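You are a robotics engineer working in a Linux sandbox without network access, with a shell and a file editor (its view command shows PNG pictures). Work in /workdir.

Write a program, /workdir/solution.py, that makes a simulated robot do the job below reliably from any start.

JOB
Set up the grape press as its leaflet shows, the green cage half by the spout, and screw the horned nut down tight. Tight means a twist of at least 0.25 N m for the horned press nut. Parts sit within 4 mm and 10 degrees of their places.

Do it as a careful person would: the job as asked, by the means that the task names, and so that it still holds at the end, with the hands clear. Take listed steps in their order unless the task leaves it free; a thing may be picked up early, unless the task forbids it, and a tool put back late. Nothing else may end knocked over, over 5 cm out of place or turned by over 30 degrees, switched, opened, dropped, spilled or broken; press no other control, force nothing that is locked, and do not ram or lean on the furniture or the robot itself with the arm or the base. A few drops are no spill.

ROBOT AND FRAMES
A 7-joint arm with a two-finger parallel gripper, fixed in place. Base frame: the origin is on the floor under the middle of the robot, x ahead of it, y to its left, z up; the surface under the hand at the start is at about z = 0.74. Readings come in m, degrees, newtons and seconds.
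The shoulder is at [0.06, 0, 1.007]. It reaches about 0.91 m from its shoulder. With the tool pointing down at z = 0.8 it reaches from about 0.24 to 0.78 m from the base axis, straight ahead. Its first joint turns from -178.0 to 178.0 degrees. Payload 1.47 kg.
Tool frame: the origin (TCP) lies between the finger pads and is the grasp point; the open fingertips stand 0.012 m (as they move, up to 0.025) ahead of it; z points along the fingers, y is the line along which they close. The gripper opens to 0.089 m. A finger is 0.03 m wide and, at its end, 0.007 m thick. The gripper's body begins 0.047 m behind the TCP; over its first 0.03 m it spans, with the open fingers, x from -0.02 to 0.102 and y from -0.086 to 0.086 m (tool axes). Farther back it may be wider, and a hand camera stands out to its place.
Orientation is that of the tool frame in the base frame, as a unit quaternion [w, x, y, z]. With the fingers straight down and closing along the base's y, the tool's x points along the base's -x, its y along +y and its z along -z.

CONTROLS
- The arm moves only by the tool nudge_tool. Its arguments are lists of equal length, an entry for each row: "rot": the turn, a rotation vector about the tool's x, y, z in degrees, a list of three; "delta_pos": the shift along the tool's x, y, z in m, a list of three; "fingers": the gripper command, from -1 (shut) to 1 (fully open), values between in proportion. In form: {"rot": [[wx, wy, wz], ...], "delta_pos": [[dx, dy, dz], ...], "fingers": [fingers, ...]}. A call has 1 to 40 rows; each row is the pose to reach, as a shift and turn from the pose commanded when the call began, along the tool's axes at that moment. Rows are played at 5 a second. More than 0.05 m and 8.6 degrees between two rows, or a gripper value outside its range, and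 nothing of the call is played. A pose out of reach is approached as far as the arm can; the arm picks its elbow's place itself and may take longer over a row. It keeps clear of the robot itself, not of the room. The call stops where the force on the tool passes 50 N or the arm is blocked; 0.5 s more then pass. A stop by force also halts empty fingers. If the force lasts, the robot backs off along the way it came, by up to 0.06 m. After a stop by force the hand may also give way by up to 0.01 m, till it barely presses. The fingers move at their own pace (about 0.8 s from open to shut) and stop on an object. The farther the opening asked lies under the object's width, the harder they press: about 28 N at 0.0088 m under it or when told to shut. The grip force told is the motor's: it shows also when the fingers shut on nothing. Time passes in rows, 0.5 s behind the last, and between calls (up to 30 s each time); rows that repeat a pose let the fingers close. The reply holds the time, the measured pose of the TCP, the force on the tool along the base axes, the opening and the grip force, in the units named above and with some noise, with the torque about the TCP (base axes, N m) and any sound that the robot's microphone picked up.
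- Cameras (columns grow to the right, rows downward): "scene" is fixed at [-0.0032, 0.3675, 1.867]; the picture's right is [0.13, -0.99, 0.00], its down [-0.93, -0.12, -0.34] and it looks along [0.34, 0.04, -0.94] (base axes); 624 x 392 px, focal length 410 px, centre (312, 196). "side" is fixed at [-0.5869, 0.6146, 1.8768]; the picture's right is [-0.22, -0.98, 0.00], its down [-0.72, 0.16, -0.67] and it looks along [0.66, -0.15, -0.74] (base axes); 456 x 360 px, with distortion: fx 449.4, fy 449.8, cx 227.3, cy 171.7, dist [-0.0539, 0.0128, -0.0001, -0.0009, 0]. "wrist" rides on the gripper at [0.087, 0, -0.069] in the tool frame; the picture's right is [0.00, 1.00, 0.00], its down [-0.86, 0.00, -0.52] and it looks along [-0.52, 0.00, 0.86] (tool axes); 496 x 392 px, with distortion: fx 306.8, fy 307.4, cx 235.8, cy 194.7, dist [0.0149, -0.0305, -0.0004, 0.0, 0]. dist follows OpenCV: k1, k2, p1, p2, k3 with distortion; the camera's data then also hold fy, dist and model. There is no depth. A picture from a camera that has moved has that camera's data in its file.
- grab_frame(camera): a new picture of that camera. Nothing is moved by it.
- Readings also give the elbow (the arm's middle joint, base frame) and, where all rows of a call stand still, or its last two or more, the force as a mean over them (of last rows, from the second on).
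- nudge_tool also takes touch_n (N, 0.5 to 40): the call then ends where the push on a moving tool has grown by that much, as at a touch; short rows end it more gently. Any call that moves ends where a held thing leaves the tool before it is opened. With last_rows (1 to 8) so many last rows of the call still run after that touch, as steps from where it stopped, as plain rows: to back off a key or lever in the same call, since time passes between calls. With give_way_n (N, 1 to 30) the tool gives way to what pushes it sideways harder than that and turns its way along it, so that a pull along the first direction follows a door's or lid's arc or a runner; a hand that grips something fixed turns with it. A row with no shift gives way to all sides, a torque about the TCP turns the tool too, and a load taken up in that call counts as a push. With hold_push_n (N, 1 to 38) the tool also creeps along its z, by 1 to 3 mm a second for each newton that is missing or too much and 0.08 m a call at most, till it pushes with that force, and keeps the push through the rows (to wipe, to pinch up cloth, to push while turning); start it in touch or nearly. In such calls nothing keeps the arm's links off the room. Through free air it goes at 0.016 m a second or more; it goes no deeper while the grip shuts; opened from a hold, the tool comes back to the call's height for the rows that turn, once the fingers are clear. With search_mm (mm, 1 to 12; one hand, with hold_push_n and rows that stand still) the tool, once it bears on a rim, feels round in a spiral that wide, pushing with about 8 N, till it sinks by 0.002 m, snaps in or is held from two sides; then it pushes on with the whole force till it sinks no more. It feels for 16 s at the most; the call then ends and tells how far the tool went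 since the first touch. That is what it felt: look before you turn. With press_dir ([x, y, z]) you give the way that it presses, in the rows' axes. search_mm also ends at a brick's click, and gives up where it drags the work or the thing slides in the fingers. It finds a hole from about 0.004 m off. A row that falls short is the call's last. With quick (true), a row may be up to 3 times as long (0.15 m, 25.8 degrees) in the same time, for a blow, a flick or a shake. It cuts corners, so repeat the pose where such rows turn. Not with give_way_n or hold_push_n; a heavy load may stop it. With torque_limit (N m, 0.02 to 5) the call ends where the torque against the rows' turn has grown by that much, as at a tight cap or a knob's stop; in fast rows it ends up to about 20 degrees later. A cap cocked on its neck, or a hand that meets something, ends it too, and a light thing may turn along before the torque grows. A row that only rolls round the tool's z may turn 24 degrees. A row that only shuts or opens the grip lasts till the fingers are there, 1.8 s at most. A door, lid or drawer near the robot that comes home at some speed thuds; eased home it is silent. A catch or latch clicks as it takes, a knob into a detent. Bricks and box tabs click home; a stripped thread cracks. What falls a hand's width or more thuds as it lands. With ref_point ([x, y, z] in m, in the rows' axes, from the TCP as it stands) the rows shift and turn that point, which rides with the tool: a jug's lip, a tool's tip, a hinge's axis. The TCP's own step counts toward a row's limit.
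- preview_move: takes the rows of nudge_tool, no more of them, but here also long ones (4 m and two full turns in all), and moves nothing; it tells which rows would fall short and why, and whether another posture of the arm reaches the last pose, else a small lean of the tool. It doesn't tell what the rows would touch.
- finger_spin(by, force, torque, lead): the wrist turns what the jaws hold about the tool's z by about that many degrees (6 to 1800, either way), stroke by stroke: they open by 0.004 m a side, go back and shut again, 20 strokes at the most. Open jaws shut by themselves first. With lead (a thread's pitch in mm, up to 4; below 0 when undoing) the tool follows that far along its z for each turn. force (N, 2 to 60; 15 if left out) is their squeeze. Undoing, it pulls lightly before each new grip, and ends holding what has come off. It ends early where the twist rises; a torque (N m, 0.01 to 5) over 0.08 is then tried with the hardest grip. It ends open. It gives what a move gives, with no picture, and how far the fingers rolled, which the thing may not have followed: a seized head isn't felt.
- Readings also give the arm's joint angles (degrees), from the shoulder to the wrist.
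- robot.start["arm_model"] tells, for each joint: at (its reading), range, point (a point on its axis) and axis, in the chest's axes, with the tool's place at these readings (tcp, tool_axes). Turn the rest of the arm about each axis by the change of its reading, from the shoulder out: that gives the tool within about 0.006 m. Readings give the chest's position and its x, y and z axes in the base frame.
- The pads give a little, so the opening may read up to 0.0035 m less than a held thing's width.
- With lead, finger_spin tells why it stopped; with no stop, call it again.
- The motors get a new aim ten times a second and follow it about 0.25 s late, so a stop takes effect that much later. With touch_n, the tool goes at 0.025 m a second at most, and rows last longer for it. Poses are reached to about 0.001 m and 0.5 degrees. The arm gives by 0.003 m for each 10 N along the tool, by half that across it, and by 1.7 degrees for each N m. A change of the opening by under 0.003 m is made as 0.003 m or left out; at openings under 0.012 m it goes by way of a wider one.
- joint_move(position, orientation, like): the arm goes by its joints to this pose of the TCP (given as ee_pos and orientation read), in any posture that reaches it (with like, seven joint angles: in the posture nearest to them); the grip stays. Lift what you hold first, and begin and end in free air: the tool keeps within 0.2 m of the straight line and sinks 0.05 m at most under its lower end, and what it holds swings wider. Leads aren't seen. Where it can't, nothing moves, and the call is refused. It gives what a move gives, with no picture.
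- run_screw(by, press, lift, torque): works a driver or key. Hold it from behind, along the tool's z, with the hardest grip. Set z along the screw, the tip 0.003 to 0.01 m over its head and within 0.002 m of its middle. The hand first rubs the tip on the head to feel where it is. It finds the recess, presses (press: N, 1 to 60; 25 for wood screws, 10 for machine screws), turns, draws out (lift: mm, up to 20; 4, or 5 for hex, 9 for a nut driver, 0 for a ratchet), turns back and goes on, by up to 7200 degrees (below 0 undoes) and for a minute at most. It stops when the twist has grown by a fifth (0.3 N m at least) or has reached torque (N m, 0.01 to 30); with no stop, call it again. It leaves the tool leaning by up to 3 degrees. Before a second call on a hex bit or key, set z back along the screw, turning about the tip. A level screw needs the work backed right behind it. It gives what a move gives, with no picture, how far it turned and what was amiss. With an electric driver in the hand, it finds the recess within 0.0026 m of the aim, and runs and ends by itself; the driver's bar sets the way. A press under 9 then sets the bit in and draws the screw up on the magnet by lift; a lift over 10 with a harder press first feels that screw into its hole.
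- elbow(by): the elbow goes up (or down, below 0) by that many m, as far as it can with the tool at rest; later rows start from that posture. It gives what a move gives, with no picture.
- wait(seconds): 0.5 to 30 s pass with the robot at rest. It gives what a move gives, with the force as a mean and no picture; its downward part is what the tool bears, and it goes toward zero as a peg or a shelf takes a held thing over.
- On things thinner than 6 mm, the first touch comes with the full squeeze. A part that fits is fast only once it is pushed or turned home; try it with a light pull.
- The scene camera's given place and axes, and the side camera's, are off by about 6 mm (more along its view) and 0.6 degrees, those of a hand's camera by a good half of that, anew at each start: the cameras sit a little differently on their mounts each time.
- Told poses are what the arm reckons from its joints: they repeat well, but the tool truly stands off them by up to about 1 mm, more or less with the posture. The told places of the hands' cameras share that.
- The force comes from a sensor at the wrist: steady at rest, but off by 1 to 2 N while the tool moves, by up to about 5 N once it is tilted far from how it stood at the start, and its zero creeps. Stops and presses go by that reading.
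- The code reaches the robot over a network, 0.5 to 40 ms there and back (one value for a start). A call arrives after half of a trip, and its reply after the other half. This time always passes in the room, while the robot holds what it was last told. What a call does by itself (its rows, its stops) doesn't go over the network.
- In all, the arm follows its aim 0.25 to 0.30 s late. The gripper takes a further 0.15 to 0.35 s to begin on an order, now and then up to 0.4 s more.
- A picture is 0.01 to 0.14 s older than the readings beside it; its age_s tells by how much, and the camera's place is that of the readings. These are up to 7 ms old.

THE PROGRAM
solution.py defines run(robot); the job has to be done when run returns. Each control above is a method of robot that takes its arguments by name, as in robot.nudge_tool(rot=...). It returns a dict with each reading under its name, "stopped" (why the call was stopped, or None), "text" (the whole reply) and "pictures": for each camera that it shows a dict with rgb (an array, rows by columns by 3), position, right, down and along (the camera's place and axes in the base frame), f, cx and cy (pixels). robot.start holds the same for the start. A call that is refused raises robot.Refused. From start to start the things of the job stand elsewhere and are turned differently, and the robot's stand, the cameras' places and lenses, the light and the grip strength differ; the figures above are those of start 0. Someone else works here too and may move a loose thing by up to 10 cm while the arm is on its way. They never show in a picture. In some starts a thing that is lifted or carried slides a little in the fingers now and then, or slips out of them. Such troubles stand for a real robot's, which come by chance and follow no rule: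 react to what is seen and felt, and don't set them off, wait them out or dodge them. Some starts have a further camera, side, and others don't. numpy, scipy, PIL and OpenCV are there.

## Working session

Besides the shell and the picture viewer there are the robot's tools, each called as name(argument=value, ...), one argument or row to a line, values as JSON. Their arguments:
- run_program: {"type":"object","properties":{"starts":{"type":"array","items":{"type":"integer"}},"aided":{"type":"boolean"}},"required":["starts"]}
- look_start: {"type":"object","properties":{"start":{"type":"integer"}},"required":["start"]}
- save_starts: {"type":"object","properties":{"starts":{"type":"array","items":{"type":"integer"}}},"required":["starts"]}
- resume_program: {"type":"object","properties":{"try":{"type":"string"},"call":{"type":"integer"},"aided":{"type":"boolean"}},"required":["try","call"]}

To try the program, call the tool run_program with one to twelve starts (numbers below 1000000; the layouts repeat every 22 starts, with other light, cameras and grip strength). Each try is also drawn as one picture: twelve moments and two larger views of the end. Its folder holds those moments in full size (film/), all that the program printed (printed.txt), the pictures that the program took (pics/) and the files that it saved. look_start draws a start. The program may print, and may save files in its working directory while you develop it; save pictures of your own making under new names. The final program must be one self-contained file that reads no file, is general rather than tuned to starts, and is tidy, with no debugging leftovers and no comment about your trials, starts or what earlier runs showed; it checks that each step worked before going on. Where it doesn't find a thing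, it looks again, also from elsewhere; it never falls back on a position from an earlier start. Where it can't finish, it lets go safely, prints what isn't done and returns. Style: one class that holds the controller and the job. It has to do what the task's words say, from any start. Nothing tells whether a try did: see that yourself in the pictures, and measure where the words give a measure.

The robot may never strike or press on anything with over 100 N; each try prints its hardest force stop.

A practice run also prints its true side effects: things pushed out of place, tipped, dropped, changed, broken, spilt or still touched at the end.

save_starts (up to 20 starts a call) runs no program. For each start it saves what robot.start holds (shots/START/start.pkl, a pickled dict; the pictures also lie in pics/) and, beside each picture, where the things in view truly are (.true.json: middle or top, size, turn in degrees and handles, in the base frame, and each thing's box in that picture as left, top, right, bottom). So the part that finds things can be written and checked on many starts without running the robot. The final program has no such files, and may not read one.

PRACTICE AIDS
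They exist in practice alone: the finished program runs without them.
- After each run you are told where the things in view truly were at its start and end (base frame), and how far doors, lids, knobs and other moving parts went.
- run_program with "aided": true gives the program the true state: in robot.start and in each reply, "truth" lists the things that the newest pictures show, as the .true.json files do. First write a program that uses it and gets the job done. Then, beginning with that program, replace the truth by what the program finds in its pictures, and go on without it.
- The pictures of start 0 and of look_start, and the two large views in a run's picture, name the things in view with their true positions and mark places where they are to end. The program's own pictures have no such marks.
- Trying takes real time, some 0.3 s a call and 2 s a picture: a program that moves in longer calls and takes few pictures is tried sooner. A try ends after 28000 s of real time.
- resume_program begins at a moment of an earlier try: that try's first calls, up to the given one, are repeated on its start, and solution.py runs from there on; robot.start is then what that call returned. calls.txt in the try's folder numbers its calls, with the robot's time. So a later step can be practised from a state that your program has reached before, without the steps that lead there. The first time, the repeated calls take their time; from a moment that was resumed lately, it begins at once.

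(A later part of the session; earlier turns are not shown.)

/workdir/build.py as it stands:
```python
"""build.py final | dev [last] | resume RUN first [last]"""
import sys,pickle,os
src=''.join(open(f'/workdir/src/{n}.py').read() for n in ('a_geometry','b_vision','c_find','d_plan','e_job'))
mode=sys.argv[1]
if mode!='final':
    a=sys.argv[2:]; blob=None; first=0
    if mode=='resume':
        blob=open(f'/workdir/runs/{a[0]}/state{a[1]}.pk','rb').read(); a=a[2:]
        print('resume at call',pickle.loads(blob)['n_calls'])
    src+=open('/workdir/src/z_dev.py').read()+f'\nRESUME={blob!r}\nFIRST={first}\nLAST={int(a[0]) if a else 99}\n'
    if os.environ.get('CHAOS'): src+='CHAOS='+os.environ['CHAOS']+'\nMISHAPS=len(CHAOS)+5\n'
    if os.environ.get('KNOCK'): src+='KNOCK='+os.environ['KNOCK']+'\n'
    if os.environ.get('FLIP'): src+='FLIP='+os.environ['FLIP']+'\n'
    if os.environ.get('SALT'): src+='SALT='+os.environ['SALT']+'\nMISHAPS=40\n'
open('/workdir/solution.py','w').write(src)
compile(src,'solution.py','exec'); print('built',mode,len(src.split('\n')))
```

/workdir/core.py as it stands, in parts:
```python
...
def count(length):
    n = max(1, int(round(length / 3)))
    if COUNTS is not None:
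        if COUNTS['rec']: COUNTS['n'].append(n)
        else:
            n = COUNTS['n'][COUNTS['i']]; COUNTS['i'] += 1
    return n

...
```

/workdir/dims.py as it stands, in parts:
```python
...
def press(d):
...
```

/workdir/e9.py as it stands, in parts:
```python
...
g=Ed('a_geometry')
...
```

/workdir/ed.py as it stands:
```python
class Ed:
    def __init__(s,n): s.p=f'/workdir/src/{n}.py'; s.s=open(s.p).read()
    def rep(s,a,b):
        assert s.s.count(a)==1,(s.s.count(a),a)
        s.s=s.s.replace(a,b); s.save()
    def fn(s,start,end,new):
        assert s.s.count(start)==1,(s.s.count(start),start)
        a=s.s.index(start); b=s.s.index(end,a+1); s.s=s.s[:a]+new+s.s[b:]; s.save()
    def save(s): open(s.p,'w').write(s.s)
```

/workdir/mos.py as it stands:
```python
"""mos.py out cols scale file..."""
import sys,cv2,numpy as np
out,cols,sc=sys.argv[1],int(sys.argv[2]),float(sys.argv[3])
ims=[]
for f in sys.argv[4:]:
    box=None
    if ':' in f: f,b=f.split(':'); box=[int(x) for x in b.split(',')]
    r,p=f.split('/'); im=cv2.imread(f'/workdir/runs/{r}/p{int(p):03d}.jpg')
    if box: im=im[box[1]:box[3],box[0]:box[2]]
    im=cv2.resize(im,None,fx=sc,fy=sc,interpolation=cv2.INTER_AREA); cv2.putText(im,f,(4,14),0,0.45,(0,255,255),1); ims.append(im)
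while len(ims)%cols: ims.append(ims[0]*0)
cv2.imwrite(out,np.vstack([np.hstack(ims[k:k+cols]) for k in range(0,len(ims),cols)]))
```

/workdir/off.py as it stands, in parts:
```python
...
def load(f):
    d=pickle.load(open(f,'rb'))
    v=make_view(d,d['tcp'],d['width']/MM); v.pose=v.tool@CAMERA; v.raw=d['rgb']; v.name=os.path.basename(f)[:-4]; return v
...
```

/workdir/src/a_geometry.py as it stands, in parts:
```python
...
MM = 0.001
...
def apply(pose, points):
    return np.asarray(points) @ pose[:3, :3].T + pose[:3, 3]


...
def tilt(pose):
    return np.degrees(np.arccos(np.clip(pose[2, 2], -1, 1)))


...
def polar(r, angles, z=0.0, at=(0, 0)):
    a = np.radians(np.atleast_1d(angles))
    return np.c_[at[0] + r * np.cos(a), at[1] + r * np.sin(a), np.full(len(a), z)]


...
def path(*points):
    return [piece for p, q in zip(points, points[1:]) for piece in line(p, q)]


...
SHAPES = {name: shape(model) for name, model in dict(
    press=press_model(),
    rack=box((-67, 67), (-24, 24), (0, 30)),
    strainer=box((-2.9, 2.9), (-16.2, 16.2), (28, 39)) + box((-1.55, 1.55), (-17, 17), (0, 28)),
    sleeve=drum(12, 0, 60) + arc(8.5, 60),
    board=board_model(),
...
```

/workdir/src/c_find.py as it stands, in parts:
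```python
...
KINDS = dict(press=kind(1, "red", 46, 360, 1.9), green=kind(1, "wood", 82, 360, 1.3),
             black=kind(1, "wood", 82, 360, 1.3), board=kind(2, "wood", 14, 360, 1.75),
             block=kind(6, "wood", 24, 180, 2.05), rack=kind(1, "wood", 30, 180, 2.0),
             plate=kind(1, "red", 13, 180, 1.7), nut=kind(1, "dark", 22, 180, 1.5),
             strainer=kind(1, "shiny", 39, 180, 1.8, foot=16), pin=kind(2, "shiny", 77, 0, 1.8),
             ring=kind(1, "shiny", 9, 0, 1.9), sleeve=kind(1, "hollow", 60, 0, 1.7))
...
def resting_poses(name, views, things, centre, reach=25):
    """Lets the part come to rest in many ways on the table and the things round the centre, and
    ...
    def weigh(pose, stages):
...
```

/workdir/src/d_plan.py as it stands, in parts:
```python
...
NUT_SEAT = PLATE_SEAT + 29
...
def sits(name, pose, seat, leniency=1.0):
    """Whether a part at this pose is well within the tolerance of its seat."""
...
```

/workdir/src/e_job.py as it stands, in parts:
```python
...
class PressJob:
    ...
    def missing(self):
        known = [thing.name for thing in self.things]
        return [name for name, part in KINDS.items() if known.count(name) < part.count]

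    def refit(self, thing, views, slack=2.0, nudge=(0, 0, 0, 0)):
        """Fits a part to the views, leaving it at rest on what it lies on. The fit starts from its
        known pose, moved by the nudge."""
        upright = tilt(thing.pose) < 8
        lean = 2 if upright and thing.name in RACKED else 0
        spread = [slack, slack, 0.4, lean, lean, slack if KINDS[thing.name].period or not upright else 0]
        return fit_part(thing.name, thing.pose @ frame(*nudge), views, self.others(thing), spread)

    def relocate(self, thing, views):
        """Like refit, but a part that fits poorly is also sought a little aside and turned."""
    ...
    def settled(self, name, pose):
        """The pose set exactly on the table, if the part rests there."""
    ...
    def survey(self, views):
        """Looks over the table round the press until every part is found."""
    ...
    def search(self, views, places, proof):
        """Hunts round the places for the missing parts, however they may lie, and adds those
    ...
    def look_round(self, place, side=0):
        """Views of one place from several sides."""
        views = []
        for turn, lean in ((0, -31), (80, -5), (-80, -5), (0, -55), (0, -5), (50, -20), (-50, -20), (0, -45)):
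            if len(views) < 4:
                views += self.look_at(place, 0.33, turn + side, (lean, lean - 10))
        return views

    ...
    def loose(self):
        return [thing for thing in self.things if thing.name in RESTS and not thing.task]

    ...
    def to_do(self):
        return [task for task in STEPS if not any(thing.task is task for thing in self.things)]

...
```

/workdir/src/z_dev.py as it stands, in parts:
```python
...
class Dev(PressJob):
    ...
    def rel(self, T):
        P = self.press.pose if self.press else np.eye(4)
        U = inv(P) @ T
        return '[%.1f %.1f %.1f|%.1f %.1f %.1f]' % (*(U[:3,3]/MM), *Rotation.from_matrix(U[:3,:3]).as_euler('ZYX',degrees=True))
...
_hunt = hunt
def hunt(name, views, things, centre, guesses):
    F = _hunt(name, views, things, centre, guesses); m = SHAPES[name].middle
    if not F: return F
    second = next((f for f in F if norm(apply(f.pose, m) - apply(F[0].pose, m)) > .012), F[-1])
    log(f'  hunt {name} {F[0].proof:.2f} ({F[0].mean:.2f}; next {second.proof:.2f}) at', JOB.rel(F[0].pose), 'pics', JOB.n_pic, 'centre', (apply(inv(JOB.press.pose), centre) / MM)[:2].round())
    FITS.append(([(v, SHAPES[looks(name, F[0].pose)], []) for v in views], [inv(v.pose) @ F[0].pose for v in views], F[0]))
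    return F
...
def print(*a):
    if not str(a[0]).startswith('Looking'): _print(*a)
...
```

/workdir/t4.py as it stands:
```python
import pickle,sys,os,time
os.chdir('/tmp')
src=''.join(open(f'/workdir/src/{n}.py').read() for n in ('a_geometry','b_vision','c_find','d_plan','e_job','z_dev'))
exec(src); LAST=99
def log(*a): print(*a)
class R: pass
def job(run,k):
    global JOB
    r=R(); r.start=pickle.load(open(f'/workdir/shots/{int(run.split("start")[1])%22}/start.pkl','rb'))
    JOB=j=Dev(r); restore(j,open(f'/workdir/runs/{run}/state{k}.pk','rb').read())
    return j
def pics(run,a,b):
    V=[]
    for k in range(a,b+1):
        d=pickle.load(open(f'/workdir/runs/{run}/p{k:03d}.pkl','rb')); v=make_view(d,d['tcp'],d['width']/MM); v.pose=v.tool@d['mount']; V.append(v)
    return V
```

```bash
cd /workdir && sed -n '/=== step 17/,$p' runs/047_start71/log.txt | grep -v "took\|^    " | cut -c1-190 | sed -n '61,100p'; python3 mos.py v/m.jpg 3 0.5 047_start71/132 047_start71/133 047_start71/134 047_start71/135 047_start71/139 047_start72/112
```

```text
  779 nudge33 t1671.5 [-0.2 0.1 177.2|42.5 0.2 -179.9] F[-0.4, -3.6, 4.3] w38.0 hold_push_n=4 torque_limit=0.35 
  turn 180 2.5 [-0.2 0.1 177.2|42.5 0.2 -179.9] [-0.4, -3.6, 4.3] [0.04, 0.13, 0.06] 153.8 None
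  pic 133
  787 nudge4 t1687.5 [-0.1 0.1 177.4|-137.1 0.3 180.0] F[0.6, -0.4, -0.7] w38.0 
  nut [0.0 0.1 151.2|-137.1 0.0 0.0] [0.66 0.51 0.41 0.39 0.34 0.39 0.42]
  788 nudge40 t1697.7 [-0.6 1.3 175.5|124.8 -0.0 179.5] F[0.7, -3.6, 3.8] w37.2 hold_push_n=4 torque_limit=0.35 
  789 nudge33 t1704.1 [-0.1 0.1 173.5|76.2 0.1 179.9] F[-1.2, -0.3, 0.0] w37.6 hold_push_n=4 torque_limit=0.35 STOP stopped in row 21: the torque grew by the amount asked; the 
  turn 180 2.5 [-0.1 0.1 173.5|76.2 0.1 179.9] [-1.2, -0.3, 0.0] [-0.09, -0.01, 0.03] 121.2 stopped in row 21: the torque 
  pic 134
! take_nut: the nut does not show on the spindle
! screw_down: the nut does not show on the spindle
=== step r after call 794
> recover
> let_go
  pic 135
  pic 136
  pic 137
  pic 138
# now todo 0
=== step 17 after call 811
> screw_down
  pic 139
  819 nudge4 t1750.0 [-0.1 0.6 176.0|-65.5 0.1 180.0] F[0.0, 1.0, -0.9] w38.0 
  nut [0.3 0.6 149.7|-65.6 0.0 0.0] [0.73 0.32 0.22 0.3  0.28 0.47 0.26]
  820 nudge40 t1752.8 [-0.2 0.3 174.8|-79.4 0.1 179.9] F[-0.1, 0.9, -0.9] w37.6 hold_push_n=4 torque_limit=0.35 STOP stopped in row 7: the torque grew by the amount asked; the c
  turn 253 2.5 [-0.2 0.3 174.8|-79.4 0.1 179.9] [-0.1, 0.9, -0.9] [0.07, -0.02, -0.18] -79.0 stopped in row 7: the torque g
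  pic 140
  828 nudge4 t1763.5 [0.0 0.5 176.2|-65.6 0.2 179.8] F[-0.2, 1.0, -0.7] w38.0 
  nut [-0.0 0.5 150.3|-65.3 0.0 0.0] [0.76 0.29 0.3  0.51 0.3  0.32 0.34]
  891 nudge3 t1827.3 [-0.1 0.6 176.3|-108.6 -0.2 -179.9] F[-3.8, 0.9, -0.7] w37.6 
  tighten True 0.02 [0.14, 0.18, 0.02, 0.02, 0.11, 0.05, 0.24, 0.26, 0.27, 0.4, 0.37, 0.35, 0.56, 0.58]
> let_go
=== step end
```

View /workdir/v/m.jpg

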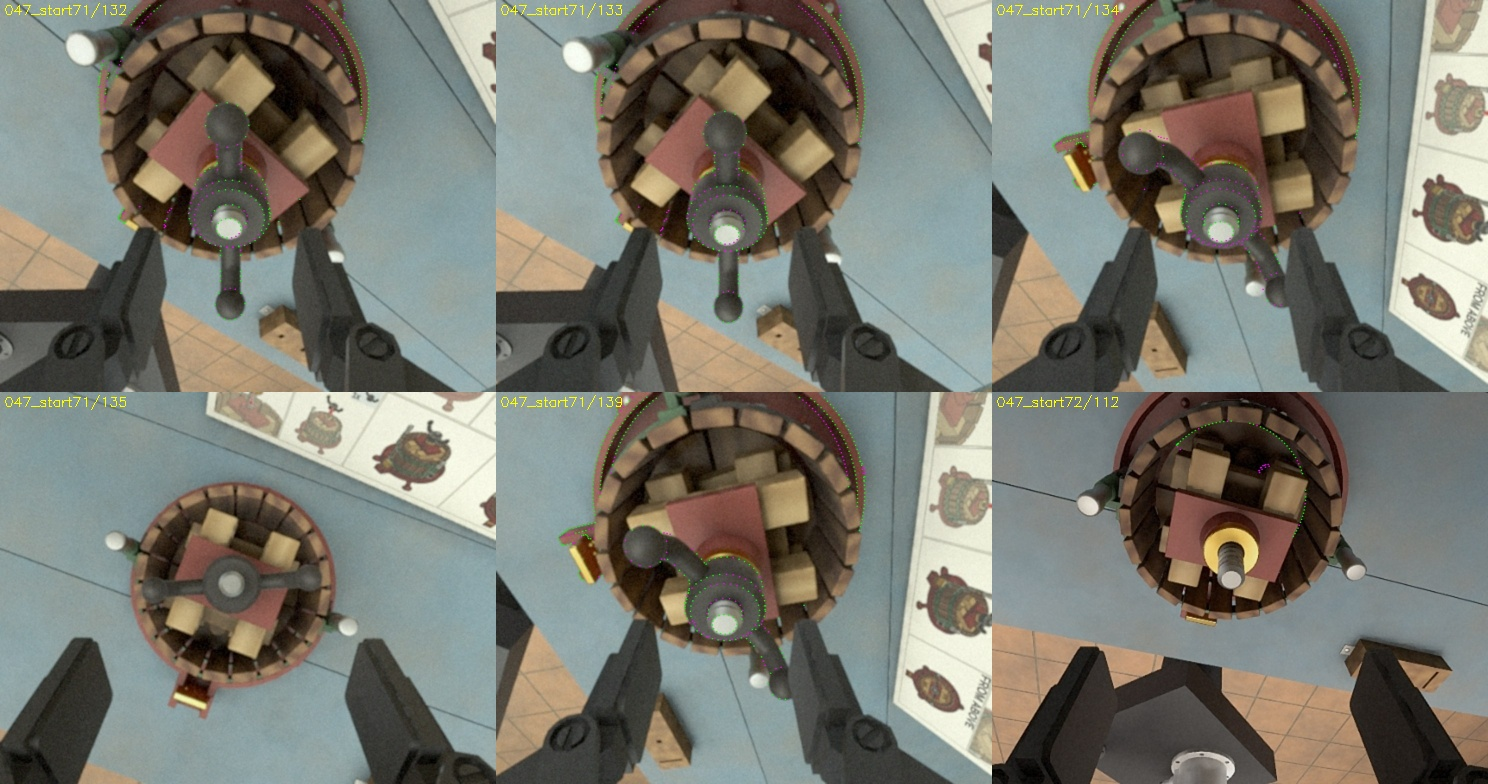

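```bash
cd /workdir && cat > t26.py <<'E'
exec(open('/workdir/t4.py').read())
import re,glob
def log(*a): pass
for d in sorted(glob.glob('/workdir/runs/04[57]_*')):
    run=os.path.basename(d); L=open(d+'/log.txt').read().split('\n'); j=None
    for l in L:
        if l.startswith('  pic'): n=int(l.split()[1])
        if l.startswith('# where') and l.split()[3] in('block','board'):
            j=j or job(run,'0'); k=int(l.split()[2]); name=l.split()[3]; x=[float(v) for v in re.findall(r'-?\d+\.\d',l)[:3]]
            s=pickle.load(open(f'{d}/p{n:03d}.pkl','rb')); V=pics(run,n-k+1,n)
            j.things=[Bag(name=a,pose=p,shape=SHAPES[a],task=None) for a,p in s['things'] if a!='leaflet']
            t=min((t for t in j.things if t.name==name),key=lambda t:norm((inv(j.press.pose)@t.pose)[:3,3]/MM-x))
            f=PressJob.refit(j,t,V); g=PressJob.relocate(j,t,V)
            print(run,n,k,name,j.rel(t.pose),f'{f.mean:.2f} n{f.count.sum()} a{f.mean*f.count.sum():.0f}',j.rel(f.pose),'->',f'{g.mean:.2f} n{g.count.sum()} a{g.mean*g.count.sum():.0f}',j.rel(g.pose))
E
python3 t26.py | sed 's/ 0.0 0.0\]/]/g'
```

```text
045_start52 73 1 block [-26.0 -1.0 74.1|-90.5] 0.61 n106 a65 [-23.5 -1.6 74.0|-83.9] -> 0.61 n106 a65 [-23.5 -1.6 74.0|-83.9]
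045_start52 77 4 block [-26.0 -1.0 74.1|-90.5] 0.69 n398 a276 [-23.1 -1.7 73.9|-83.2] -> 0.69 n398 a276 [-23.1 -1.7 73.9|-83.2]
045_start55 65 1 block [-27.5 1.7 74.1|89.9] 0.29 n115 a33 [-27.5 1.0 74.0|89.1] -> 0.69 n106 a73 [-22.4 1.0 74.0|95.2]
045_start55 69 4 block [-27.5 1.7 74.1|89.9] 0.32 n483 a153 [-25.5 0.9 74.1|90.5] -> 0.76 n502 a383 [-22.6 0.9 73.8|95.1]
045_start56 59 1 block [-0.1 28.8 50.2|-3.9] 0.44 n71 a31 [-1.0 25.4 50.1|-5.7] -> 0.64 n71 a46 [-5.2 25.8 50.1|-5.8]
045_start56 63 4 block [-0.1 28.8 50.2|-3.9] 0.60 n372 a224 [-4.9 26.0 50.1|-5.7] -> 0.60 n372 a224 [-4.9 26.0 50.1|-5.7]
045_start57 72 4 block [-27.5 -1.5 74.1|-90.0] 0.63 n485 a305 [-26.5 -1.7 74.1|-90.8] -> 0.82 n485 a396 [-26.6 -8.7 74.0|-90.8]
045_start58 73 4 block [26.9 -1.3 74.1|-89.9] 0.82 n471 a386 [23.0 -1.8 73.9|-92.0] -> 0.82 n471 a386 [23.0 -1.8 73.9|-92.0]
045_start59 78 1 block [0.6 -29.0 50.1|3.6] 0.30 n96 a29 [1.1 -30.0 50.0|3.3] -> 0.56 n72 a40 [0.5 -23.1 50.1|4.6]
045_start60 75 1 block [-26.7 -0.9 74.1|-90.3] 0.21 n109 a23 [-26.7 -1.2 74.1|-90.4] -> 0.56 n115 a65 [-32.5 -1.9 74.1|-84.7]
045_start60 79 4 block [-26.7 -0.9 74.1|-90.3] 0.22 n435 a94 [-27.2 -0.9 74.1|-91.8] -> 0.56 n427 a238 [-32.2 -4.1 74.0|-84.8]
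047_start72 112 1 board [-0.5 -0.4 35.8|-179.9] 0.47 n98 a46 [-0.4 0.6 35.7|179.0] -> 0.64 n73 a46 [-0.4 0.6 35.8|-150.8]
```

```bash
cd /workdir && cat > e11.py <<'E'
from ed import Ed
e=Ed('e_job')
e.fn('    def relocate(','    def settled(','''    def relocate(self, thing, views):
        """Like refit, but a part that fits poorly is also sought a little aside and turned."""
        def merit(fit):
            return fit.mean ** 2 * fit.count.sum()

        first = self.refit(thing, views)
        if first.mean > 0.65 or first.count.sum() < 30:
            return first
        yaws = range(-30, 31, 10) if KINDS[thing.name].period and tilt(thing.pose) < 8 else [0]
        nudges = product([(0, 0, 0), *polar(7, range(0, 360, 60))], yaws)
        fits = [self.refit(thing, views, 3, (*by, yaw)) for by, yaw in nudges]
        return max((fit for fit in fits if fit.mean > 0.4 and merit(fit) > 1.55 * merit(first)),
                   key=merit, default=first)

''')
e.fn('''                seats = [self.press.pose @ task.seat''','''                if not fit or fit.proof < proof:''','''                seats = [self.press.pose @ task.seat for task in self.to_do() if task.name == name][:1]
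                fits = [fit for place in places
                        for fit in hunt(name, views, self.things, np.r_[place[:2], self.table], seats)]
                fit = max(fits, key=lambda fit: fit.proof, default=None)
                if fit and 0.25 < fit.proof < 0.7:
                    place = apply(fit.pose, SHAPES[name].middle)
                    views += self.look_round(place, 25)
                    centre = np.r_[place[:2], self.table]
                    fit = [*hunt(name, views, self.things, centre, seats, [fit.pose]), fit][0]
''')
e.rep('''        in_place = sits(thing.name, fit.pose, self.press.pose @ thing.task.seat, 1.15)
        if fit.count.sum() > least and fit.mean > 0.4 and not in_place:''','''        if fit.count.sum() > least and fit.mean > 0.4 and not sits(thing.name, fit.pose, seat, 1.15):''')
e.rep('''        least = 50 * len(views) ** 0.5
''','''        least, seat = 50 * len(views) ** 0.5, self.press.pose @ thing.task.seat
''')
e.rep('''self.press.pose[:3, 3], [fit.pose])''','''self.press.pose[:3, 3], [seat])''')
e.rep('''        if self.missing():
            self.survey(views)

''','''        if self.missing():
            self.survey(views)
        for task, thing in product(self.to_do()[:1], self.loose()):    # it may have fallen into place
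            if thing.name == task.name and sits(thing.name, thing.pose, self.press.pose @ task.seat, 0.9):
                thing.task = task

''')
e.rep('''        expected[:2, 3] = axis[:2, 3]
''','''        expected[:3, 3] = *axis[:2, 3], max(expected[2, 3], self.table + (NUT_SEAT - 1) * MM)
''')
c=Ed('c_find')
c.rep('''def hunt(name, views, things, centre, guesses):
    """Fits of a part that may lie anyhow near the centre, which is on the table. Their proof
    tells how sure they are, and the best comes first."""''','''def hunt(name, views, things, centre, seats, guesses=()):
    """Fits of a part that may be at one of the seats or lie anyhow near the centre, which is on
    the table. Their proof tells how sure they are, and the best comes first."""''')
c.rep('''        sunk = (centre''','''        buried *= not any(sits(name, pose, seat, 1.3) for seat in seats)    # the models have no bores
        sunk = (centre''')
c.rep('''    fits = [weigh(pose, [coarse, fine]) for pose in [*guesses, *resting_poses(name, views, things, centre)]]
''','''    fits = [weigh(pose, [fine]) for pose in seats]
    fits += [weigh(pose, [coarse, fine]) for pose in [*guesses, *resting_poses(name, views, things, centre)]]
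''')
d=Ed('d_plan')
d.rep('''    if name == "nut":
        off[2], turned = max(off[2], 0), 0
''','''    if name == "nut":
        off[2], turned = max(off[2], 0), 0
    if name == "strainer":    # its slot holds it more exactly than it can be seen
        off[:2] *= 0.6
''')
z=Ed('z_dev')
z.rep('''def hunt(name, views, things, centre, guesses):
    F = _hunt(name, views, things, centre, guesses)''','''def hunt(name, views, things, centre, *guesses):
    F = _hunt(name, views, things, centre, *guesses)''')
E
python3 e11.py && python3 build.py resume 047_start62 c100 4
```

```text
resume at call 100
built resume 2161
```

resume_program(
  try="047_start62",
  call=100,
)

```text
start 62: the program ran to its end; ended at 376 s after 84 calls; force stops 0; side effects: none; picture: runs/048_start62/film.png
truly, at the start (base frame, m): black-banded cage half middle [0.235, 0.694, 0.781], turned -54.0 degrees; green-banded cage half middle [0.172, 0.556, 0.781], turned -48.0 degrees; half-moon board middle [0.535, 0.398, 0.756], turned -61.0 degrees; half-moon board middle [0.7, 0.236, 0.756], turned -44.0 degrees; press block middle [0.359, 0.267, 0.752], turned 47.0 degrees; press block middle [0.485, 0.259, 0.752], turned 51.0 degrees; press block middle [0.508, 0.203, 0.752], turned 51.0 degrees; press block middle [0.576, 0.19, 0.752], turned 48.0 degrees; press block middle [0.58, 0.124, 0.752], turned 41.0 degrees; press block middle [0.581, 0.049, 0.752], turned 58.0 degrees; spindle sleeve middle [0.25, 0.247, 0.77], turned -50.0 degrees; red pressure plate middle [0.058, 0.469, 0.75], turned -42.0 degrees; brass thrust ring middle [0.135, 0.416, 0.744], turned -34.0 degrees; cage pin middle [0.428, 0.144, 0.779], turned -45.0 degrees; cage pin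 middle [0.459, 0.114, 0.779], turned -45.0 degrees; brass spout strainer middle [0.495, 0.078, 0.775], turned 45.0 degrees
truly, at the end (base frame, m): black-banded cage half middle [0.235, 0.694, 0.781], turned -54.0 degrees; green-banded cage half middle [0.172, 0.556, 0.781], turned -48.0 degrees; half-moon board middle [0.4, 0.47, 0.793], turned -45.0 degrees; half-moon board middle [0.35, 0.421, 0.793], turned 134.0 degrees; press block middle [0.359, 0.267, 0.752], turned 47.0 degrees; press block middle [0.485, 0.259, 0.752], turned 51.0 degrees; press block middle [0.508, 0.203, 0.752], turned 51.0 degrees; press block middle [0.576, 0.19, 0.752], turned 48.0 degrees; press block middle [0.58, 0.124, 0.752], turned 41.0 degrees; press block middle [0.581, 0.049, 0.752], turned 58.0 degrees; spindle sleeve middle [0.375, 0.446, 0.806], turned 34.0 degrees; red pressure plate middle [0.058, 0.469, 0.75], turned -42.0 degrees; brass thrust ring middle [0.135, 0.416, 0.744], turned -34.0 degrees; cage pin middle [0.428, 0.144, 0.779], turned -45.0 degrees; cage pin middle [0.459, 0.114, 0.779], turned -45.0 degrees; brass spout strainer middle [0.291, 0.363, 0.796], turned -45.0 degrees
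```

```bash
cd /workdir; python3 sm.py 048; grep "hunt\|^#" runs/048_start62/log.txt | cut -c1-200 | head; sed -n '/=== step 14/,/=== step 15/p' runs/047_start66/log.txt | grep "hunt\|^#\|^! fit\|plan \|refit\|way" | cut -c1-190
```

```text
048_start62 last step 3 
  s- check strays sleeve[-1 0 35|-13]; now todo 15;
  hunt sleeve 0.99 (0.86; next 0.26) at [-1.0 -0.5 35.5|-13.6 0.2 0.0] pics 27 centre [-0. -0.]
# check strays sleeve[-1.0 -0.5 35.5|-13.6 0.2 0.0]
# now todo 15
> plan pressure plate
  plan plate [135.7 -239.3 0.0|-92.8 0.0 0.0] lean 0 app None pads [0. 0. 5.] [0. 0.] tcp 24.5 open 62 cost 4.2 seat [0.0 0.0 122.2|-90.0 0.0 0.0]
  refit plate 0.84 n199 [-0.2  -0.23 -0.06  0.    0.    0.01] -> [136.0 -239.3 -0.1|-92.8 0.0 0.0]
  way 29 136,-239,21 116,-204,21 97,-170,21 77,-136,84 58,-102,152 38,-68,162 19,-34,213 0,0,214
! fit_in: the plate slipped out of the fingers
  hunt plate 0.11 (0.16; next 0.08) at [216.6 -75.3 -0.5|-87.3 0.5 1.0] pics 107 centre [ 29. -51.]
  refit block 0.29 n107 [ 1.49 -1.   -0.04  0.    0.    1.07] -> [-1.0 -26.8 50.0|-174.1 0.0 0.0]
  hunt block 0.35 (0.44; next 0.22) at [-0.4 -2.7 99.0|-178.5 -0.2 -4.6] pics 107 centre [ 0. -0.]
  refit board 0.39 n217 [ 0.59 -0.05 -0.05  0.    0.    0.15] -> [-0.1 0.4 35.8|-179.7 0.0 0.0]
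  hunt board 0.19 (0.40; next 0.15) at [-1.1 -0.6 32.2|176.8 -8.2 5.9] pics 107 centre [ 0. -0.]
# now plate[230.4 -99.5 0.0|-87.8 0.0 0.0] todo 3
> plan pressure plate
  plan plate [230.4 -99.5 0.0|-87.8 0.0 0.0] lean 0 app None pads [0. 0. 5.] [180.   0.] tcp 24.5 open 62 cost 4.2 seat [0.0 0.0 122.2|90.0 0.0 0.0]
  refit plate 0.11 n199 [-1.99 -0.65  0.02  0.    0.    0.79] -> [232.2 -100.4 0.0|-87.0 0.0 0.0]
! fit_in: the plate is not where it was
  hunt plate 0.86 (0.77; next 0.03) at [224.4 -99.7 19.3|92.4 -0.5 -179.5] pics 124 centre [230. -99.]
  refit block 0.38 n194 [ 0.42  0.22  0.08  0.    0.   -0.07] -> [-1.1 27.9 50.2|-4.8 0.0 0.0]
  hunt block 0.29 (0.38; next 0.24) at [1.3 -28.6 120.9|-178.6 0.5 4.5] pics 124 centre [ 0. -0.]
# now plate[224.4 -99.7 19.3|92.4 -0.5 -179.5] todo 3
> plan pressure plate
  plan plate [224.4 -99.7 19.3|92.4 -0.5 -179.5] lean 60 app None pads [-32.   0.   5.] [-0. 60.] tcp -10.5 open 62 cost -1.0 seat [154.5 -217.8 38.1|120.0 65.0 -0.0]
  (plan took 26.7s cpu)
  refit plate 0.90 n106 [-0.27  0.07  0.09  0.    0.   -0.09] -> [224.5 -99.9 19.4|92.3 -0.5 -179.5]
  way 49 224,-99,41 215,-107,41 204,-105,41 189,-101,63 175,-103,78 165,-119,86 159,-155,79 154,-217,60
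  refit plate 0.12 n74 [ 1.32 -0.63  0.12  0.    0.   -0.11] -> [154.5 -216.5 39.0|119.8 65.1 -0.2]
! fit_in: the plate did not stay as it was put
  hunt plate 1.27 (0.85; next -0.31) at [166.1 -236.3 0.1|-59.5 0.4 -0.6] pics 137 centre [ 150. -210.]
  refit block 0.40 n181 [ 0.37 -0.01  0.1   0.    0.   -0.1 ] -> [-0.9 28.0 50.2|-4.8 0.0 0.0]
  hunt block 0.30 (0.39; next 0.20) at [5.8 -28.4 121.3|-178.7 0.8 4.6] pics 137 centre [ 0. -0.]
  refit board 0.36 n220 [1.77 1.48 0.01 0.   0.   0.15] -> [-2.3 0.5 36.0|0.2 0.0 0.0]
  hunt board 0.12 (0.40; next 0.07) at [-0.4 -0.0 35.2|2.0 -1.3 1.1] pics 137 centre [ 0. -0.]
# now plate[166.2 -236.3 0.0|-59.5 0.0 0.0] todo 3
> plan pressure plate
  plan plate [166.2 -236.3 0.0|-59.5 0.0 0.0] lean 0 app None pads [0. 0. 5.] [0. 0.] tcp 24.5 open 62 cost 4.9 seat [0.0 0.0 122.2|-90.0 0.0 0.0]
  refit plate 0.80 n199 [-0.07  0.18 -0.05  0.    0.   -0.02] -> [166.1 -236.5 -0.1|-59.5 0.0 0.0]
  way 30 166,-236,21 143,-204,21 120,-171,31 97,-138,39 74,-106,150 51,-73,154 28,-40,214 0,0,214
  refit plate 0.72 n184 [ 0.14  0.4  -0.12  0.    0.    0.09] -> [-1.0 -0.8 122.1|-89.9 0.0 0.0]
  refit block 0.36 n53 [-0.    0.35 -0.    0.    0.    0.34] -> [-26.6 -1.5 74.1|90.1 0.0 0.0]
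```

```bash
cd /workdir && cat > t27.py <<'E'
import glob,re
for d in sorted(glob.glob('/workdir/runs/0[34]*_start*')):
    try: L=open(d+'/log.txt').read().split('\n')
    except: continue
    pend=None
    for l in L:
        if l.startswith('# DROP'):
            v=[float(x) for x in re.findall(r'-?\d+\.\d',l)[:3]]; pend=(l.split()[2],v)
        if l.startswith('! fit_in') and 'slipped' in l: pend=(l.split()[3],None)
        if l.startswith('  hunt') and pend and pend[1] is None and 'centre' in l:
            pend=(pend[0],[float(x) for x in re.findall(r'-?\d+\.',l[l.find('centre'):])]+[-1])
        if l.startswith('# now') and pend:
            m=re.search(pend[0]+r'\[(.*?)\]',l)
            if pend[1] and pend[0] in('plate','ring','nut','sleeve','pin','black','green') and (pend[1][2]>70 or pend[1][2]<0):
                print(d.split('/')[-1][:3]+':'+d.split('start')[-1],pend[0],[int(x) for x in pend[1]],'->',re.sub(r'\.\d','',m.group(1)) if m else 'LOST '+l[l.find('todo'):])
            pend=None
E
python3 t27.py | sort -k2,2 -s
```

```text
037:36 black [-112, -141, 72] -> -113 -153 0|108 0 0
033:17 green [92, -56, 95] -> 321 -77 0|160 0 0
033:17 green [191, 12, 96] -> LOST todo 6
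033:19 green [74, -53, 96] -> 185 -65 82|-31 90 0
037:36 green [89, -137, 72] -> 82 -119 0|-9 0 0
037:36 green [58, -9, 96] -> 192 -11 81|-131 89 -159
033:18 nut [32, -72, 149] -> 29 -65 118|-152 -0 0
041:28 pin [26, 120, -1] -> 44 123 3|168 86 0
041:28 pin [31, 166, -1] -> 51 123 3|123 86 -0
047:70 pin [84, 170, -1] -> 105 190 3|-150 86 0
047:70 pin [130, 71, -1] -> 142 11 3|84 86 0
033:19 plate [50, -105, 119] -> -15 -224 20|-74 0 180
041:25 plate [157, -169, -1] -> 177 -196 0|-96 0 0
041:26 plate [192, -229, -1] -> 201 -239 0|-94 0 0
041:38 plate [102, -119, -1] -> 101 -121 0|-154 0 0
042:47 plate [0, 0, -1] -> -0 0 130|-89 0 179
047:66 plate [29, -51, -1] -> 230 -99 0|-87 0 0
033:16 ring [45, -25, 177] -> 42 -23 122|5 0 -0
033:17 ring [207, -40, -1] -> 206 -39 0|114 0 0
042:49 ring [140, -139, -1] -> 132 -135 0|-7 0 0
042:54 ring [116, -110, -1] -> 131 -124 0|22 0 0
033:16 sleeve [22, 18, 203] -> 74 12 48|177 89 -0
033:17 sleeve [142, 87, -1] -> 114 123 12|-51 90 0
033:17 sleeve [134, 99, -1] -> 151 76 12|128 90 0
041:28 sleeve [183, 70, -1] -> 201 19 12|86 90 0
045:60 sleeve [135, 120, -1] -> 152 131 0|53 0 0
047:62 sleeve [0, 0, -1] -> LOST todo 16 sleeve
```

```bash
cd /workdir && mkdir -p src_bak8 && cp src/*.py src_bak8/ && SALT=11 python3 build.py dev
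```

```text
built dev 2163
```

run_program(
  starts=[73,74,75,76,77,78,79,80],
)

```text
start 73: the program ran to its end; ended at 3644 s after 1728 calls; force stops 0; side effects: none; picture: runs/049_start73/film.png
truly, at the start (base frame, m): black-banded cage half middle [0.617, 0.223, 0.781], turned -96.0 degrees; green-banded cage half middle [0.48, 0.252, 0.781], turned -100.0 degrees; half-moon board middle [0.613, -0.157, 0.756], turned -90.0 degrees; half-moon board middle [0.654, -0.402, 0.756], turned -84.0 degrees; press block middle [0.401, -0.139, 0.752], turned -23.0 degrees; press block middle [0.489, -0.199, 0.752], turned 2.0 degrees; press block middle [0.469, -0.261, 0.752], turned 13.0 degrees; press block middle [0.51, -0.321, 0.752], turned 0.0 degrees; press block middle [0.459, -0.382, 0.752], turned 5.0 degrees; press block middle [0.405, -0.457, 0.752], turned 37.0 degrees; spindle sleeve middle [0.309, -0.095, 0.77], turned -61.0 degrees; red pressure plate middle [0.332, 0.205, 0.75], turned -99.0 degrees; brass thrust ring middle [0.416, 0.073, 0.744], turned -116.0 degrees; cage pin middle [0.355, -0.251, 0.779], turned -90.0 degrees; cage pin middle [0.355, -0.294, 0.779], turned -90.0 degrees; brass spout strainer middle [0.355, -0.345, 0.775], turned 0.0 degrees
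truly, at the end (base frame, m): 
gave up 11: the green did not stay as it was put
gave up 5: too many tries

start 74: the program ran to its end; ended at 2745 s after 1317 calls; force stops 0; side effects: none; picture: runs/049_start74/film.png
truly, at the start (base frame, m): black-banded cage half middle [0.298, 0.627, 0.781], turned -53.0 degrees; green-banded cage half middle [0.171, 0.565, 0.781], turned -51.0 degrees; half-moon board middle [0.519, 0.371, 0.756], turned -41.0 degrees; half-moon board middle [0.745, 0.225, 0.756], turned -79.0 degrees; press block middle [0.449, 0.29, 0.752], turned 39.0 degrees; press block middle [0.482, 0.238, 0.752], turned 48.0 degrees; press block middle [0.525, 0.217, 0.752], turned 46.0 degrees; press block middle [0.563, 0.185, 0.752], turned 40.0 degrees; press block middle [0.601, 0.131, 0.752], turned 40.0 degrees; press block middle [0.639, 0.043, 0.752], turned 26.0 degrees; spindle sleeve middle [0.357, 0.295, 0.77], turned -25.0 degrees; red pressure plate middle [0.101, 0.478, 0.75], turned -47.0 degrees; brass thrust ring middle [0.247, 0.429, 0.744], turned -80.0 degrees; cage pin middle [0.428, 0.144, 0.779], turned -45.0 degrees; cage pin middle [0.459, 0.114, 0.779], turned -45.0 degrees; brass spout strainer middle [0.495, 0.078, 0.775], turned 45.0 degrees
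truly, at the end (base frame, m): black-banded cage half middle [0.402, 0.471, 0.817], turned 135.0 degrees; green-banded cage half middle [0.35, 0.419, 0.817], turned -45.0 degrees; half-moon board middle [0.399, 0.47, 0.792], turned -44.0 degrees; half-moon board middle [0.351, 0.421, 0.792], turned 135.0 degrees; press block middle [0.396, 0.427, 0.802], turned 40.0 degrees; press block middle [0.356, 0.466, 0.802], turned 50.0 degrees; press block middle [0.393, 0.464, 0.826], turned 139.0 degrees; press block middle [0.354, 0.427, 0.826], turned 135.0 degrees; press block middle [0.357, 0.464, 0.85], turned -136.0 degrees; press block middle [0.394, 0.428, 0.85], turned -135.0 degrees; spindle sleeve middle [0.375, 0.446, 0.806], turned -115.0 degrees; red pressure plate middle [0.375, 0.446, 0.872], turned -45.0 degrees; brass thrust ring middle [0.375, 0.446, 0.886], turned 74.0 degrees; cage pin middle [0.444, 0.377, 0.833], turned -180.0 degrees; cage pin middle [0.307, 0.514, 0.833], turned 180.0 degrees; brass spout strainer middle [0.291, 0.362, 0.795], turned -45.0 degrees

start 75: the program ran to its end; ended at 3106 s after 1435 calls; force stops 0; side effects: none; picture: runs/049_start75/film.png
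truly, at the start (base frame, m): black-banded cage half middle [0.3, 0.71, 0.781], turned -46.0 degrees; green-banded cage half middle [0.121, 0.6, 0.781], turned -43.0 degrees; half-moon board middle [0.544, 0.44, 0.756], turned -41.0 degrees; half-moon board middle [0.694, 0.209, 0.756], turned -44.0 degrees; press block middle [0.444, 0.286, 0.752], turned 56.0 degrees; press block middle [0.481, 0.244, 0.752], turned 43.0 degrees; press block middle [0.533, 0.228, 0.752], turned 51.0 degrees; press block middle [0.622, 0.307, 0.752], turned 45.0 degrees; press block middle [0.581, 0.156, 0.752], turned 43.0 degrees; press block middle [0.592, 0.076, 0.752], turned 26.0 degrees; spindle sleeve middle [0.252, 0.287, 0.77], turned -82.0 degrees; red pressure plate middle [0.099, 0.481, 0.75], turned -36.0 degrees; brass thrust ring middle [0.228, 0.439, 0.744], turned -8.0 degrees; cage pin middle [0.428, 0.144, 0.779], turned -45.0 degrees; cage pin middle [0.459, 0.114, 0.779], turned -45.0 degrees; brass spout strainer middle [0.495, 0.078, 0.775], turned 45.0 degrees
truly, at the end (base frame, m): black-banded cage half middle [0.401, 0.471, 0.817], turned 135.0 degrees; green-banded cage half middle [0.349, 0.419, 0.817], turned -44.0 degrees; half-moon board middle [0.4, 0.47, 0.792], turned -45.0 degrees; half-moon board middle [0.35, 0.422, 0.792], turned 134.0 degrees; press block middle [0.396, 0.426, 0.802], turned 40.0 degrees; press block middle [0.355, 0.464, 0.802], turned -131.0 degrees; press block middle [0.393, 0.466, 0.826], turned 135.0 degrees; press block middle [0.355, 0.428, 0.826], turned -45.0 degrees; press block middle [0.356, 0.465, 0.85], turned -135.0 degrees; press block middle [0.394, 0.426, 0.85], turned -135.0 degrees; spindle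 sleeve middle [0.375, 0.445, 0.806], turned -52.0 degrees; red pressure plate middle [0.375, 0.446, 0.872], turned 135.0 degrees; brass thrust ring middle [0.375, 0.446, 0.886], turned -178.0 degrees; cage pin middle [0.443, 0.378, 0.833], turned -179.0 degrees; cage pin middle [0.306, 0.514, 0.833], turned -89.0 degrees; brass spout strainer middle [0.291, 0.363, 0.795], turned 135.0 degrees

start 76: the program ran to its end; ended at 2496 s after 1217 calls; force stops 0; side effects: none; picture: runs/049_start76/film.png
truly, at the start (base frame, m): black-banded cage half middle [0.22, 0.726, 0.781], turned -48.0 degrees; green-banded cage half middle [0.152, 0.614, 0.781], turned -40.0 degrees; half-moon board middle [0.538, 0.379, 0.756], turned -60.0 degrees; half-moon board middle [0.689, 0.221, 0.756], turned -28.0 degrees; press block middle [0.406, 0.291, 0.752], turned 37.0 degrees; press block middle [0.47, 0.252, 0.752], turned 48.0 degrees; press block middle [0.495, 0.207, 0.752], turned 49.0 degrees; press block middle [0.553, 0.188, 0.752], turned 48.0 degrees; press block middle [0.591, 0.151, 0.752], turned 44.0 degrees; press block middle [0.638, 0.06, 0.752], turned 40.0 degrees; spindle sleeve middle [0.361, 0.324, 0.77], turned -69.0 degrees; red pressure plate middle [0.111, 0.503, 0.75], turned -42.0 degrees; brass thrust ring middle [0.174, 0.44, 0.744], turned -74.0 degrees; cage pin middle [0.428, 0.144, 0.779], turned -45.0 degrees; cage pin middle [0.459, 0.114, 0.779], turned -45.0 degrees; brass spout strainer middle [0.495, 0.078, 0.775], turned 45.0 degrees
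truly, at the end (base frame, m): black-banded cage half middle [0.402, 0.472, 0.817], turned 135.0 degrees; green-banded cage half middle [0.202, 0.571, 0.785], turned -157.0 degrees; half-moon board middle [0.4, 0.47, 0.793], turned -45.0 degrees; half-moon board middle [0.35, 0.42, 0.793], turned 136.0 degrees; press block middle [0.356, 0.466, 0.802], turned 50.0 degrees; press block middle [0.393, 0.466, 0.826], turned 135.0 degrees; press block middle [0.355, 0.427, 0.826], turned 135.0 degrees; press block middle [0.356, 0.466, 0.85], turned 45.0 degrees; press block middle [0.396, 0.426, 0.802], turned -140.0 degrees; press block middle [0.395, 0.427, 0.85], turned 45.0 degrees; spindle sleeve middle [0.375, 0.446, 0.806], turned -86.0 degrees; red pressure plate middle [0.111, 0.503, 0.75], turned -42.0 degrees; brass thrust ring middle [0.205, 0.404, 0.744], turned 151.0 degrees; cage pin middle [0.428, 0.144, 0.779], turned -45.0 degrees; cage pin middle [0.459, 0.114, 0.779], turned -45.0 degrees; brass spout strainer middle [0.291, 0.362, 0.795], turned -45.0 degrees
gave up 11: the green did not stay as it was put
gave up 14: no way was found to take the plate

start 77: the program ran to its end; ended at 2064 s after 971 calls; force stops 0; side effects: none; picture: runs/049_start77/film.png
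truly, at the start (base frame, m): black-banded cage half middle [0.276, 0.688, 0.781], turned -60.0 degrees; green-banded cage half middle [0.152, 0.613, 0.781], turned -40.0 degrees; half-moon board middle [0.575, 0.383, 0.756], turned -75.0 degrees; half-moon board middle [0.71, 0.239, 0.756], turned -48.0 degrees; press block middle [0.441, 0.313, 0.752], turned 64.0 degrees; press block middle [0.497, 0.267, 0.752], turned 45.0 degrees; press block middle [0.516, 0.214, 0.752], turned 52.0 degrees; press block middle [0.555, 0.18, 0.752], turned 38.0 degrees; press block middle [0.626, 0.161, 0.752], turned 35.0 degrees; press block middle [0.589, 0.012, 0.752], turned 33.0 degrees; spindle sleeve middle [0.378, 0.229, 0.77], turned -41.0 degrees; red pressure plate middle [0.076, 0.45, 0.75], turned -51.0 degrees; brass thrust ring middle [0.222, 0.364, 0.744], turned -32.0 degrees; cage pin middle [0.428, 0.144, 0.779], turned -45.0 degrees; cage pin middle [0.459, 0.114, 0.779], turned -45.0 degrees; brass spout strainer middle [0.495, 0.078, 0.775], turned 45.0 degrees
truly, at the end (base frame, m): black-banded cage half middle [0.402, 0.472, 0.817], turned 135.0 degrees; green-banded cage half middle [0.349, 0.42, 0.817], turned -45.0 degrees; half-moon board middle [0.401, 0.47, 0.792], turned -45.0 degrees; half-moon board middle [0.35, 0.422, 0.792], turned 136.0 degrees; press block middle [0.396, 0.426, 0.802], turned 39.0 degrees; press block middle [0.356, 0.466, 0.802], turned 49.0 degrees; press block middle [0.392, 0.467, 0.826], turned 135.0 degrees; press block middle [0.355, 0.427, 0.826], turned 135.0 degrees; press block middle [0.356, 0.465, 0.85], turned -135.0 degrees; press block middle [0.394, 0.427, 0.85], turned 45.0 degrees; spindle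 sleeve middle [0.375, 0.446, 0.806], turned -174.0 degrees; red pressure plate middle [0.375, 0.446, 0.872], turned -45.0 degrees; brass thrust ring middle [0.375, 0.445, 0.886], turned -122.0 degrees; cage pin middle [0.443, 0.378, 0.833], turned -180.0 degrees; cage pin middle [0.307, 0.514, 0.833], turned 125.0 degrees; brass spout strainer middle [0.291, 0.361, 0.795], turned -45.0 degrees

start 78: the program ran to its end; ended at 2075 s after 1015 calls; force stops 0; side effects: none; picture: runs/049_start78/film.png
truly, at the start (base frame, m): black-banded cage half middle [0.272, 0.655, 0.781], turned -45.0 degrees; green-banded cage half middle [0.144, 0.602, 0.781], turned -48.0 degrees; half-moon board middle [0.606, 0.399, 0.756], turned -64.0 degrees; half-moon board middle [0.779, 0.317, 0.756], turned -65.0 degrees; press block middle [0.449, 0.312, 0.752], turned 51.0 degrees; press block middle [0.455, 0.25, 0.752], turned 45.0 degrees; press block middle [0.535, 0.26, 0.752], turned 44.0 degrees; press block middle [0.562, 0.179, 0.752], turned 39.0 degrees; press block middle [0.621, 0.144, 0.752], turned 43.0 degrees; press block middle [0.743, 0.157, 0.752], turned 49.0 degrees; spindle sleeve middle [0.325, 0.183, 0.77], turned -45.0 degrees; red pressure plate middle [0.233, 0.436, 0.75], turned -58.0 degrees; brass thrust ring middle [0.174, 0.341, 0.744], turned -65.0 degrees; cage pin middle [0.428, 0.144, 0.779], turned -45.0 degrees; cage pin middle [0.459, 0.114, 0.779], turned -45.0 degrees; brass spout strainer middle [0.495, 0.078, 0.775], turned 45.0 degrees
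truly, at the end (base frame, m): black-banded cage half middle [0.401, 0.472, 0.817], turned 135.0 degrees; green-banded cage half middle [0.348, 0.42, 0.817], turned -45.0 degrees; half-moon board middle [0.399, 0.47, 0.792], turned -45.0 degrees; half-moon board middle [0.351, 0.421, 0.792], turned 135.0 degrees; press block middle [0.356, 0.466, 0.802], turned -130.0 degrees; press block middle [0.396, 0.426, 0.802], turned -140.0 degrees; press block middle [0.393, 0.466, 0.826], turned 135.0 degrees; press block middle [0.355, 0.428, 0.826], turned -44.0 degrees; press block middle [0.357, 0.466, 0.85], turned 45.0 degrees; press block middle [0.394, 0.426, 0.85], turned -135.0 degrees; spindle sleeve middle [0.375, 0.447, 0.806], turned 104.0 degrees; red pressure plate middle [0.375, 0.447, 0.872], turned -45.0 degrees; brass thrust ring middle [0.374, 0.446, 0.886], turned -140.0 degrees; cage pin middle [0.443, 0.377, 0.833], turned 180.0 degrees; cage pin middle [0.306, 0.514, 0.833], turned 74.0 degrees; brass spout strainer middle [0.292, 0.362, 0.795], turned 135.0 degrees

start 79: the program ran to its end; ended at 1796 s after 860 calls; force stops 0; side effects: none; picture: runs/049_start79/film.png
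truly, at the start (base frame, m): black-banded cage half middle [0.298, 0.647, 0.781], turned -55.0 degrees; green-banded cage half middle [0.155, 0.571, 0.781], turned -38.0 degrees; half-moon board middle [0.538, 0.436, 0.756], turned -68.0 degrees; half-moon board middle [0.688, 0.304, 0.756], turned -69.0 degrees; press block middle [0.272, 0.301, 0.752], turned 73.0 degrees; press block middle [0.437, 0.276, 0.752], turned 59.0 degrees; press block middle [0.531, 0.254, 0.752], turned 41.0 degrees; press block middle [0.581, 0.221, 0.752], turned 41.0 degrees; press block middle [0.617, 0.162, 0.752], turned 25.0 degrees; press block middle [0.731, 0.147, 0.752], turned 31.0 degrees; spindle sleeve middle [0.308, 0.2, 0.77], turned -25.0 degrees; red pressure plate middle [0.08, 0.468, 0.75], turned -16.0 degrees; brass thrust ring middle [0.221, 0.412, 0.744], turned -12.0 degrees; cage pin middle [0.428, 0.144, 0.779], turned -45.0 degrees; cage pin middle [0.459, 0.114, 0.779], turned -45.0 degrees; brass spout strainer middle [0.495, 0.078, 0.775], turned 45.0 degrees
truly, at the end (base frame, m): black-banded cage half middle [0.4, 0.472, 0.817], turned 135.0 degrees; green-banded cage half middle [0.183, 0.548, 0.785], turned 97.0 degrees; half-moon board middle [0.547, 0.543, 0.756], turned -43.0 degrees; half-moon board middle [0.399, 0.471, 0.793], turned -45.0 degrees; press block middle [0.272, 0.301, 0.752], turned 73.0 degrees; press block middle [0.437, 0.276, 0.752], turned 59.0 degrees; press block middle [0.531, 0.254, 0.752], turned 41.0 degrees; press block middle [0.581, 0.221, 0.752], turned 41.0 degrees; press block middle [0.617, 0.162, 0.752], turned 25.0 degrees; press block middle [0.731, 0.147, 0.752], turned 31.0 degrees; spindle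 sleeve middle [0.376, 0.445, 0.806], turned 32.0 degrees; red pressure plate middle [0.079, 0.468, 0.75], turned -16.0 degrees; brass thrust ring middle [0.229, 0.413, 0.744], turned -3.0 degrees; cage pin middle [0.428, 0.144, 0.779], turned -45.0 degrees; cage pin middle [0.459, 0.114, 0.779], turned -45.0 degrees; brass spout strainer middle [0.291, 0.361, 0.796], turned -45.0 degrees
gave up 3: no way was found to take the board
gave up 11: the green did not stay as it was put

start 80: the program ran to its end; ended at 2300 s after 1084 calls; force stops 0; side effects: wj sleeve on the floor; picture: runs/049_start80/film.png
truly, at the start (base frame, m): black-banded cage half middle [0.324, 0.65, 0.781], turned -26.0 degrees; green-banded cage half middle [0.144, 0.569, 0.781], turned -44.0 degrees; half-moon board middle [0.536, 0.42, 0.756], turned -31.0 degrees; half-moon board middle [0.728, 0.208, 0.756], turned -39.0 degrees; press block middle [0.42, 0.298, 0.752], turned 55.0 degrees; press block middle [0.49, 0.259, 0.752], turned 36.0 degrees; press block middle [0.522, 0.204, 0.752], turned 52.0 degrees; press block middle [0.555, 0.165, 0.752], turned 52.0 degrees; press block middle [0.617, 0.292, 0.752], turned 36.0 degrees; press block middle [0.631, 0.1, 0.752], turned 32.0 degrees; spindle sleeve middle [0.316, 0.205, 0.77], turned -13.0 degrees; red pressure plate middle [0.091, 0.451, 0.75], turned -44.0 degrees; brass thrust ring middle [0.223, 0.421, 0.744], turned -15.0 degrees; cage pin middle [0.428, 0.144, 0.779], turned -45.0 degrees; cage pin middle [0.459, 0.114, 0.779], turned -45.0 degrees; brass spout strainer middle [0.495, 0.078, 0.775], turned 45.0 degrees
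truly, at the end (base frame, m): black-banded cage half middle [0.401, 0.472, 0.817], turned 135.0 degrees; green-banded cage half middle [0.349, 0.419, 0.817], turned -45.0 degrees; half-moon board middle [0.4, 0.471, 0.792], turned -45.0 degrees; half-moon board middle [0.35, 0.422, 0.792], turned 135.0 degrees; press block middle [0.395, 0.427, 0.802], turned -140.0 degrees; press block middle [0.394, 0.466, 0.826], turned 135.0 degrees; press block middle [0.356, 0.466, 0.802], turned 50.0 degrees; press block middle [0.356, 0.465, 0.85], turned 45.0 degrees; press block middle [0.355, 0.427, 0.826], turned 135.0 degrees; press block middle [0.394, 0.428, 0.85], turned 45.0 degrees; spindle sleeve middle [0.655, 0.718, 0.012], turned -15.0 degrees; red pressure plate middle [0.375, 0.445, 0.872], turned 135.0 degrees; brass thrust ring middle [0.375, 0.446, 0.886], turned -117.0 degrees; cage pin middle [0.443, 0.378, 0.833], turned 180.0 degrees; cage pin middle [0.307, 0.513, 0.833], turned -148.0 degrees; brass spout strainer middle [0.292, 0.363, 0.796], turned -45.0 degrees
gave up 1: the sleeve on the spindle was not found
gave up 16: no way was found to take the nut
```

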